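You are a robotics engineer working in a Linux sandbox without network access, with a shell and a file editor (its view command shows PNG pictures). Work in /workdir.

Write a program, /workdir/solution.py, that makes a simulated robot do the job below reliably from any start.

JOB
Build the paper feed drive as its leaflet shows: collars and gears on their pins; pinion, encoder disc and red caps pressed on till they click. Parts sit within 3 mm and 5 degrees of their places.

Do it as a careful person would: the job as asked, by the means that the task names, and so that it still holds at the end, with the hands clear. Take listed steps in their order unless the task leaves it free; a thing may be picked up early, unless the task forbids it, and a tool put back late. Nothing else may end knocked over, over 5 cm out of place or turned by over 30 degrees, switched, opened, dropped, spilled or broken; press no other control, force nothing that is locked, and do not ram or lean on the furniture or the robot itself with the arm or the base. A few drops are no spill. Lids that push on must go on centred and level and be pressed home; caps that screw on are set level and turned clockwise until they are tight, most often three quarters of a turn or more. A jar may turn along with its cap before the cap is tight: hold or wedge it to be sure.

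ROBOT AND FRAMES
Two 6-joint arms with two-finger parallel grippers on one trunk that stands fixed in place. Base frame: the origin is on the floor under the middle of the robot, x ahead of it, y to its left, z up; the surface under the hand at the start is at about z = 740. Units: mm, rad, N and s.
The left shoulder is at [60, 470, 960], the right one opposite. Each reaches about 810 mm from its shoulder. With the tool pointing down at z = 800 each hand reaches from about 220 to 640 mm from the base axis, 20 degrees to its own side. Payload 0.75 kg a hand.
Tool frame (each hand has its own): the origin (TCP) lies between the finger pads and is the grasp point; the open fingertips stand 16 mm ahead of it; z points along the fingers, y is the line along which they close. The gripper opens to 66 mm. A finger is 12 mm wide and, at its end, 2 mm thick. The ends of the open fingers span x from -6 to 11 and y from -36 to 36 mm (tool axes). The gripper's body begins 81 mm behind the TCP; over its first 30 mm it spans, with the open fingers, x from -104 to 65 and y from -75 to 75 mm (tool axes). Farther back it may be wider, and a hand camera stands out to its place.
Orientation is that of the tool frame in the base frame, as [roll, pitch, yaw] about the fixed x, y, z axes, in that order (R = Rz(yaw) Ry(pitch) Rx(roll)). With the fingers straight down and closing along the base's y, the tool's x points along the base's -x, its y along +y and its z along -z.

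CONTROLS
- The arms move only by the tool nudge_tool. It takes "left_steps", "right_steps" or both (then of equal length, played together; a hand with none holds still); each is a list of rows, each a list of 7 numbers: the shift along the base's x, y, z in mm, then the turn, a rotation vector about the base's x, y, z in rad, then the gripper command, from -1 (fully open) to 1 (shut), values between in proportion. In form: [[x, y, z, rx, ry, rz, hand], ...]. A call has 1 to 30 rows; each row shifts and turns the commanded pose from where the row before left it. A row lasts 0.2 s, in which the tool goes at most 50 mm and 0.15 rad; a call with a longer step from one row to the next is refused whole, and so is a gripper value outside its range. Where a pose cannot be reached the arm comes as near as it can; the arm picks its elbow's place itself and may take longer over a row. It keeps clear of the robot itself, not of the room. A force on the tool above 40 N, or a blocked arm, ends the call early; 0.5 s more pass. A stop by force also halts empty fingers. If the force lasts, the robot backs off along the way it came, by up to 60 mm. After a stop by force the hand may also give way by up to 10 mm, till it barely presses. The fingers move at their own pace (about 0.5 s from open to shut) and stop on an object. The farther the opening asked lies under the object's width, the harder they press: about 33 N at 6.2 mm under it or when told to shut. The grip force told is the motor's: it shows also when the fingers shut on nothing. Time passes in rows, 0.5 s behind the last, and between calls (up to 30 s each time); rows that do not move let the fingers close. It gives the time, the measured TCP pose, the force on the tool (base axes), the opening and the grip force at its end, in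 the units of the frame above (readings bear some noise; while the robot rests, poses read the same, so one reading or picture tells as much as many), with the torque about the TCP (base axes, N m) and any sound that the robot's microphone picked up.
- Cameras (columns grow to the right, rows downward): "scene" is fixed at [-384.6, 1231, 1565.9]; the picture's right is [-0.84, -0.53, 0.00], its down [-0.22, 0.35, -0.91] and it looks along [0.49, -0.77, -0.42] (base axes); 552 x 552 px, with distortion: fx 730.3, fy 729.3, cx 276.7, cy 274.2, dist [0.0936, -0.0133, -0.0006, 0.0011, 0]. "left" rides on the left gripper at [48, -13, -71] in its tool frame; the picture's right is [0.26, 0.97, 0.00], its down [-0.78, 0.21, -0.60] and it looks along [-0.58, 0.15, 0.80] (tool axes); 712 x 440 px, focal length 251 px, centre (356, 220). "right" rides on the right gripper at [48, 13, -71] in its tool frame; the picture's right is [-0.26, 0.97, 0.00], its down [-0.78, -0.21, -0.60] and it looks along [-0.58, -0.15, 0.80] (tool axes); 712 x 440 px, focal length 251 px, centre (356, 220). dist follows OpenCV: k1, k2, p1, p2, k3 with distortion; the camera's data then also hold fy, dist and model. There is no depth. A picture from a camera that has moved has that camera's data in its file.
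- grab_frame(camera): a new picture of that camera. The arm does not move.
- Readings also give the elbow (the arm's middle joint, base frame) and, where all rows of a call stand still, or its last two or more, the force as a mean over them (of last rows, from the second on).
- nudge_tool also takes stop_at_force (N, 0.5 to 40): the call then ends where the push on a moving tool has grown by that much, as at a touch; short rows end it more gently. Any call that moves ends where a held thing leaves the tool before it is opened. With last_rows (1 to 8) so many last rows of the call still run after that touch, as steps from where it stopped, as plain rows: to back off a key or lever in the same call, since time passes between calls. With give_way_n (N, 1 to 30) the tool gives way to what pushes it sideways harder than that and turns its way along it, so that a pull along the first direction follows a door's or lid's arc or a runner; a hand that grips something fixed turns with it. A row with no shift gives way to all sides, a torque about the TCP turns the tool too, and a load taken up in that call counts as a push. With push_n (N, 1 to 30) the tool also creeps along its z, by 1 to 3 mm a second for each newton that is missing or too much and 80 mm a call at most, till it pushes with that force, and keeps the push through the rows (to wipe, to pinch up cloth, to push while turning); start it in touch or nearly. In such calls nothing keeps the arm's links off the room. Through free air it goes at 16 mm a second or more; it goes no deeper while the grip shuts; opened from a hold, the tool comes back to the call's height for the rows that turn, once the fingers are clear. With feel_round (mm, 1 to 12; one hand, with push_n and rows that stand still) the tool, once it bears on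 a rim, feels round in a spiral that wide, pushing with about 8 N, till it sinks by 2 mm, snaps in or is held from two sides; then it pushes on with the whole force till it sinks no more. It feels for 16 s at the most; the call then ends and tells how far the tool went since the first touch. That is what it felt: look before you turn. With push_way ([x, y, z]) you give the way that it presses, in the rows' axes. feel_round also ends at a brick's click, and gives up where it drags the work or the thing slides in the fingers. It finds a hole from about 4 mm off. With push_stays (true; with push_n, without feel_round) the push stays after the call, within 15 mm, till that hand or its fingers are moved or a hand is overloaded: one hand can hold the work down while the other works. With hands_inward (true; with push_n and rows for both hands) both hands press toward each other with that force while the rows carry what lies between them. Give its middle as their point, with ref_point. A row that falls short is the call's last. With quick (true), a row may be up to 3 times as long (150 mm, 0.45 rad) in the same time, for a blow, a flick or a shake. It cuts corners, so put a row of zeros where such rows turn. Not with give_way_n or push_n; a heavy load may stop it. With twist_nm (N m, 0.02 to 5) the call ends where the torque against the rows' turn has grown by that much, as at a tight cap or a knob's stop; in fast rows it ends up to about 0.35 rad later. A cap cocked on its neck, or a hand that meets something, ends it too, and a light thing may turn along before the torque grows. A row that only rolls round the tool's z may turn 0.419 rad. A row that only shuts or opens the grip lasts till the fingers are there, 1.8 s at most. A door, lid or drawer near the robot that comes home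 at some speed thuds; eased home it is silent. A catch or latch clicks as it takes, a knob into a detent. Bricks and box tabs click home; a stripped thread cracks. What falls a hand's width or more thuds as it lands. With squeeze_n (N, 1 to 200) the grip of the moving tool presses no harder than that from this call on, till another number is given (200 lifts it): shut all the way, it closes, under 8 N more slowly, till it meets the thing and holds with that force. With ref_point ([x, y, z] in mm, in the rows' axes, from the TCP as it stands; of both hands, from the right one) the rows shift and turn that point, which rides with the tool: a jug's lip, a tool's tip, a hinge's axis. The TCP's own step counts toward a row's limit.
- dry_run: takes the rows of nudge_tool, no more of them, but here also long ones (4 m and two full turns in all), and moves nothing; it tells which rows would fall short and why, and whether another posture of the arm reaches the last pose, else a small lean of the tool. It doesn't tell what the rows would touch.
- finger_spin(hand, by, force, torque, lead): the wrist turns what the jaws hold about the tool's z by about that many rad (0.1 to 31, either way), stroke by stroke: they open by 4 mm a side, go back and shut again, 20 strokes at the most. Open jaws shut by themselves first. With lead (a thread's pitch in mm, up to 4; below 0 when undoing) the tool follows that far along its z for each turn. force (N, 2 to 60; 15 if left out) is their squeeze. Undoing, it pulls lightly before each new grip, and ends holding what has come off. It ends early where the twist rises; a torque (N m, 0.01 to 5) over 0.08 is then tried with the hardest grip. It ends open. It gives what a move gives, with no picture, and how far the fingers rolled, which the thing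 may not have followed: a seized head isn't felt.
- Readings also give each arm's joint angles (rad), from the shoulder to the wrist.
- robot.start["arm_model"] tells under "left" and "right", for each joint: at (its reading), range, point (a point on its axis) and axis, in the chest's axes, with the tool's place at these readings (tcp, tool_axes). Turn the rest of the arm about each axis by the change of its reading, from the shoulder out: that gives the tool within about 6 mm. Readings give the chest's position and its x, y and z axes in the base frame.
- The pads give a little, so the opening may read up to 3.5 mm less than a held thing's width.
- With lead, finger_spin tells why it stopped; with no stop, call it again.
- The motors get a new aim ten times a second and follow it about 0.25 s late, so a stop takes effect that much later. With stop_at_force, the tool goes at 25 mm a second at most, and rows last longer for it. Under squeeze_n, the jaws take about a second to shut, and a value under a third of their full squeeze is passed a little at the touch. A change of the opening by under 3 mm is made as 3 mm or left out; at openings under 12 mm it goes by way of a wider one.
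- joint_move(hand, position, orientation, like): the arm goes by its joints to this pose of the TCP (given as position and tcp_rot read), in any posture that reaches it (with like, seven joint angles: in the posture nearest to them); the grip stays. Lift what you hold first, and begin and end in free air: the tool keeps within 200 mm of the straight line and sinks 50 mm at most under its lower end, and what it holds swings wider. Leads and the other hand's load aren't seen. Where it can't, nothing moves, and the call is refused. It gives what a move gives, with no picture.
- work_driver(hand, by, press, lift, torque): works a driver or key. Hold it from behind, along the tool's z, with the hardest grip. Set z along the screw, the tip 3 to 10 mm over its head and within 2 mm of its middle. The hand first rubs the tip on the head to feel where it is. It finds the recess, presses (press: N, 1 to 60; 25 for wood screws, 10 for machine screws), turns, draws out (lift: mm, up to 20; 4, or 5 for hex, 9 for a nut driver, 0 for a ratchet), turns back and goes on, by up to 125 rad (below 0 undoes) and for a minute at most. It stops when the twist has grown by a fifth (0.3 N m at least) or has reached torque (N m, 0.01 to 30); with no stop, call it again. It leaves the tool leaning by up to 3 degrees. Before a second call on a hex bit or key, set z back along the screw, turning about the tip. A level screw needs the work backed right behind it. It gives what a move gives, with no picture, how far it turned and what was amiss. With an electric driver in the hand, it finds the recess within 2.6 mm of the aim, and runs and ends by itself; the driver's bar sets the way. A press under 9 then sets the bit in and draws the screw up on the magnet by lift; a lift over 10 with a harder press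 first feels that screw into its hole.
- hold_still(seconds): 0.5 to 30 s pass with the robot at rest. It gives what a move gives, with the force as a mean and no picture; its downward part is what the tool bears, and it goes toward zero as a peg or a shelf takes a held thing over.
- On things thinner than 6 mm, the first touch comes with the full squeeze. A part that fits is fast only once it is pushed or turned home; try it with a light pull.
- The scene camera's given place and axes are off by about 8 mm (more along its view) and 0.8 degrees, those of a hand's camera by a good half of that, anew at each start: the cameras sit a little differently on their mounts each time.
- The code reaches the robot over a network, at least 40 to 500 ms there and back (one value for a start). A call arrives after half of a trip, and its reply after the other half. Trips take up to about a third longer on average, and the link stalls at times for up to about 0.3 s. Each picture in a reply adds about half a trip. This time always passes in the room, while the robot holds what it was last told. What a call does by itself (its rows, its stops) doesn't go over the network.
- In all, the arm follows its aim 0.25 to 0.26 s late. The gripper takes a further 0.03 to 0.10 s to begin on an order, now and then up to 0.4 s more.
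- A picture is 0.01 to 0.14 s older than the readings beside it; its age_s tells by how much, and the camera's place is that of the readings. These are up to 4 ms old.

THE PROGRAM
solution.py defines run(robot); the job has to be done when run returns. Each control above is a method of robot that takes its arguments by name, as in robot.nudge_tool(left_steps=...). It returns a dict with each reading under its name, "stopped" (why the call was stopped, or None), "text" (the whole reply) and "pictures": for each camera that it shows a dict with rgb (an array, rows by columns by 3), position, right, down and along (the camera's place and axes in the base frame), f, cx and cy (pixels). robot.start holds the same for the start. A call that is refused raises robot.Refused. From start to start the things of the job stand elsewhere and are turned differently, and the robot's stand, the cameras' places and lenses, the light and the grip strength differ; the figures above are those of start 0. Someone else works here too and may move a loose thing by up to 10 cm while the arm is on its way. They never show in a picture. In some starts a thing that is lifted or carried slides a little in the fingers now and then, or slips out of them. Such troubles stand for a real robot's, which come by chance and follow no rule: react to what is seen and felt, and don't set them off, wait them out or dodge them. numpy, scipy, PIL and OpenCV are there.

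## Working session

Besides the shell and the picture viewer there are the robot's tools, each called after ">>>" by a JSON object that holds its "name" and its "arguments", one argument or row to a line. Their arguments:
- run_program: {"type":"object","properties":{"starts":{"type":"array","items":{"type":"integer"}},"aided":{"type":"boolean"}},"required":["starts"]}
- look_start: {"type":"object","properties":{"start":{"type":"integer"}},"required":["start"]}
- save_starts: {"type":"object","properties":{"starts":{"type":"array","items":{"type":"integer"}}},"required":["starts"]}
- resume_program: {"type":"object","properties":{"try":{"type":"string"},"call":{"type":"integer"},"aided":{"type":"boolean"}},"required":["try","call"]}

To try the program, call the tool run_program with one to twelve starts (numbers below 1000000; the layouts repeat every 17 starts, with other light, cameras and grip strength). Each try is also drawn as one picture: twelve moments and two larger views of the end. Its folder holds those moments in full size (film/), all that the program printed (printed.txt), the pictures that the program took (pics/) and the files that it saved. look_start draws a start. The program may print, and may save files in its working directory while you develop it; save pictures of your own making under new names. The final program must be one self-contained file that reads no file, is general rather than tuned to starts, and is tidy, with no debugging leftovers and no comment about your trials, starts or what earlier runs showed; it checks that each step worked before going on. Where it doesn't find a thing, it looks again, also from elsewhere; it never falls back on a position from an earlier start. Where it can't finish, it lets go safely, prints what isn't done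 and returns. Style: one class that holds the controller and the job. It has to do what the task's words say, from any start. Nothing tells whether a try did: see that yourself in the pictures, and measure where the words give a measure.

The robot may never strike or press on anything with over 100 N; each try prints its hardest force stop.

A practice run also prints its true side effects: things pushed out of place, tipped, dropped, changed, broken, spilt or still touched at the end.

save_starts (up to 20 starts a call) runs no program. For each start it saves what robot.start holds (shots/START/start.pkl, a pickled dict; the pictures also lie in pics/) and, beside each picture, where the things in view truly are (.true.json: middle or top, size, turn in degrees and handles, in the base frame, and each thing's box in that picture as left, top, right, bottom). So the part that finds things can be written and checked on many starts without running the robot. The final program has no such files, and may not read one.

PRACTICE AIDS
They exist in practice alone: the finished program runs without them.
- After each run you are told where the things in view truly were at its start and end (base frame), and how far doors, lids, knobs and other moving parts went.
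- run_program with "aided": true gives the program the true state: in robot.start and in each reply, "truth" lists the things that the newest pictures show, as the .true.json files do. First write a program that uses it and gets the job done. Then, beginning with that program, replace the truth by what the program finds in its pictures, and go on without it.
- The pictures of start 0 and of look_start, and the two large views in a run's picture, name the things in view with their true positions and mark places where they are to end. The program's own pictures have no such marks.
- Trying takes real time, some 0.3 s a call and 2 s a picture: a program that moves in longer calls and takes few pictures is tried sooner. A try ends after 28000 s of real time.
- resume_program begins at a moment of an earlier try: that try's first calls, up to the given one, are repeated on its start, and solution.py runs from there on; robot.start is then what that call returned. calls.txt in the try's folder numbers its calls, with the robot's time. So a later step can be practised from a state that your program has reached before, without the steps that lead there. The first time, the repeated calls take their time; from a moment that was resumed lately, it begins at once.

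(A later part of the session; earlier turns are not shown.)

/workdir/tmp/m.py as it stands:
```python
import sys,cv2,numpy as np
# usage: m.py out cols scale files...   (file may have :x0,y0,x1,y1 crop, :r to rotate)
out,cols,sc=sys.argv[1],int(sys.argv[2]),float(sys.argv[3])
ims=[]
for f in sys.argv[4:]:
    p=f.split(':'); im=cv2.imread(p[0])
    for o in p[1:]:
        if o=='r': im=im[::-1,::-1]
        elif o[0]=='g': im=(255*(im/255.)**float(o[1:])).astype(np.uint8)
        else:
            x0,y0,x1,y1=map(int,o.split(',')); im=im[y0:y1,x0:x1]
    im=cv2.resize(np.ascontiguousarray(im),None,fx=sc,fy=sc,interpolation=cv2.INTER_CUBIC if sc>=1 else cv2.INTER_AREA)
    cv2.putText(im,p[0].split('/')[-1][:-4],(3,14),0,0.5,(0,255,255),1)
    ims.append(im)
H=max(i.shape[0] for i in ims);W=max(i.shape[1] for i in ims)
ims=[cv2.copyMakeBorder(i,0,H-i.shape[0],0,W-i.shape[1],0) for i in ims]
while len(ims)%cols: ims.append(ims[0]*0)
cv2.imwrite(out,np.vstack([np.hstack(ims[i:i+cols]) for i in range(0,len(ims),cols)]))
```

View /workdir/tmp/slip8020.png

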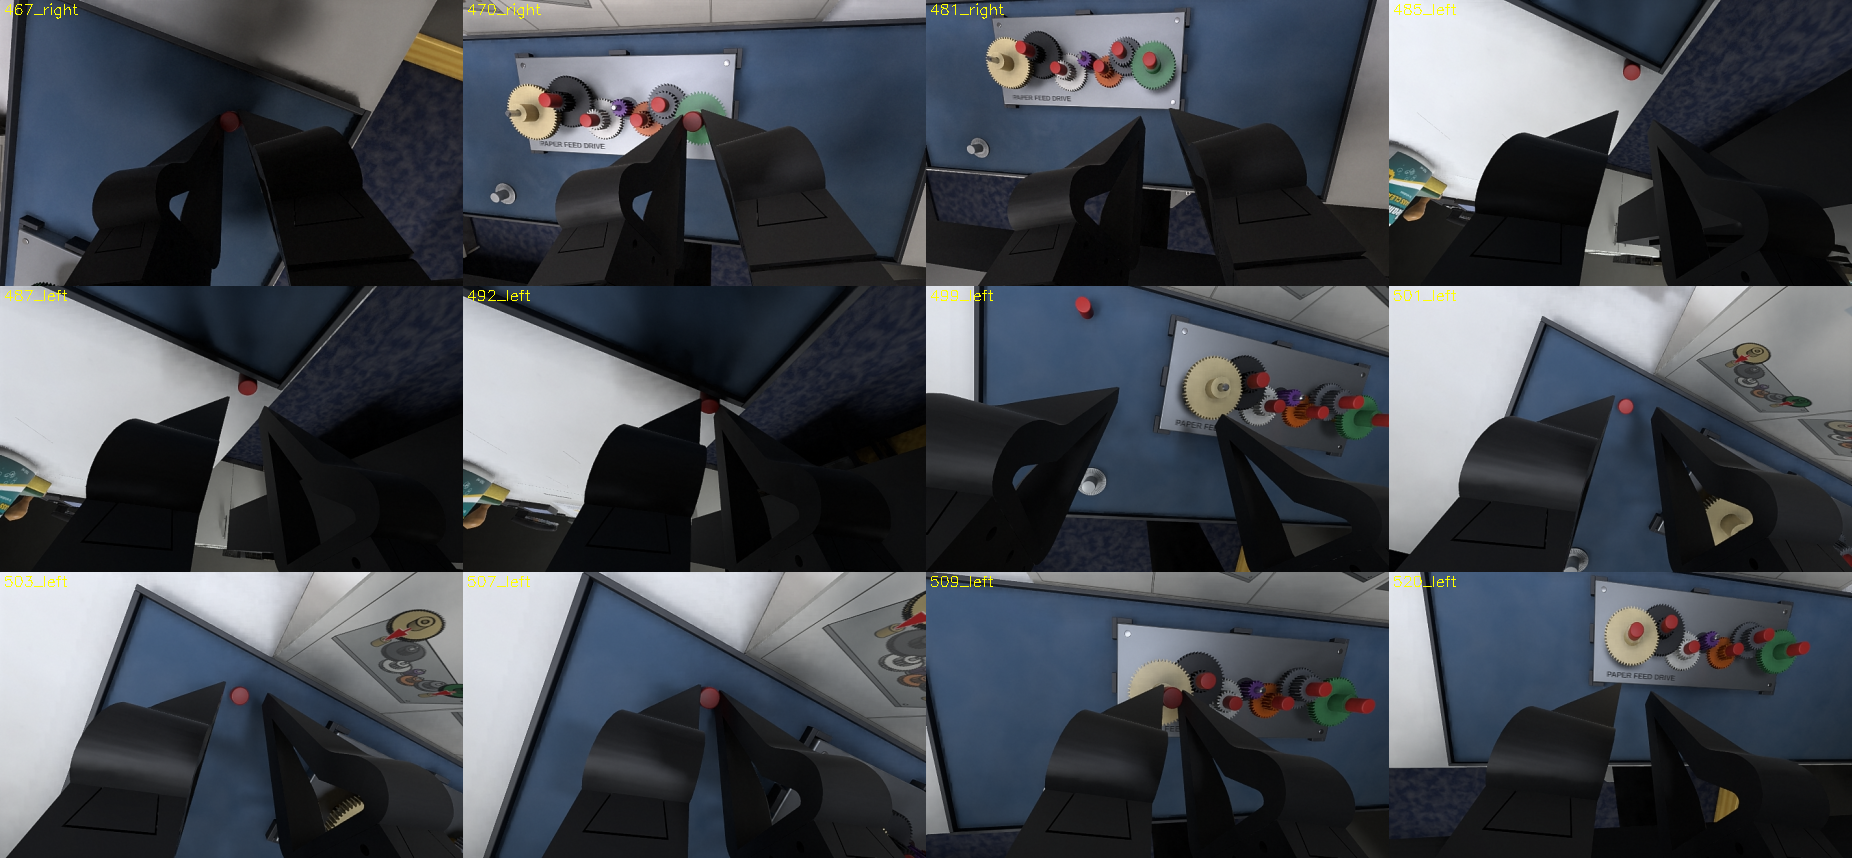

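```bash
cd /workdir && P=runs/041_start8019/pics; python3 tmp/m.py tmp/pin8019.png 4 0.65 $P/032_left.png $P/033_left.png $P/036_left.png $P/038_left.png $P/041_left.png $P/043_left.png $P/048_left.png $P/051_left.png $P/053_left.png $P/058_left.png $P/063_left.png $P/069_left.png; cmp solution.py old/final4.py && cmp solution.py runs/041_start8019/solution.py && echo "solution.py is the file that ran"
```

```text
solution.py is the file that ran
```

View /workdir/tmp/pin8019.png

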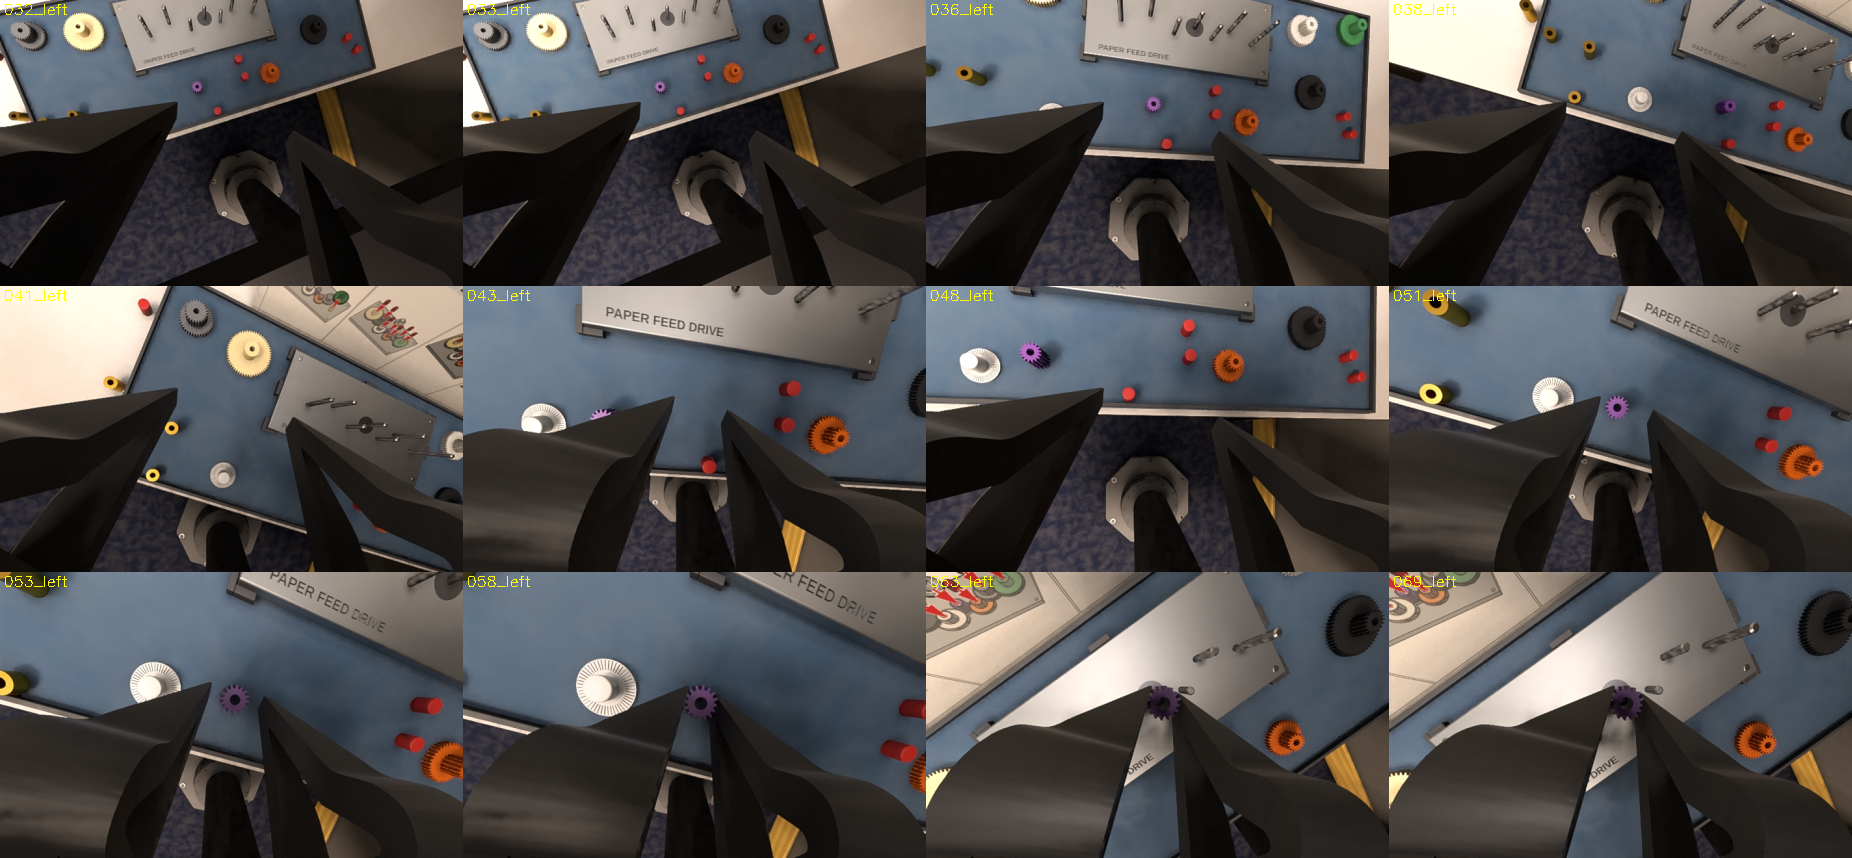

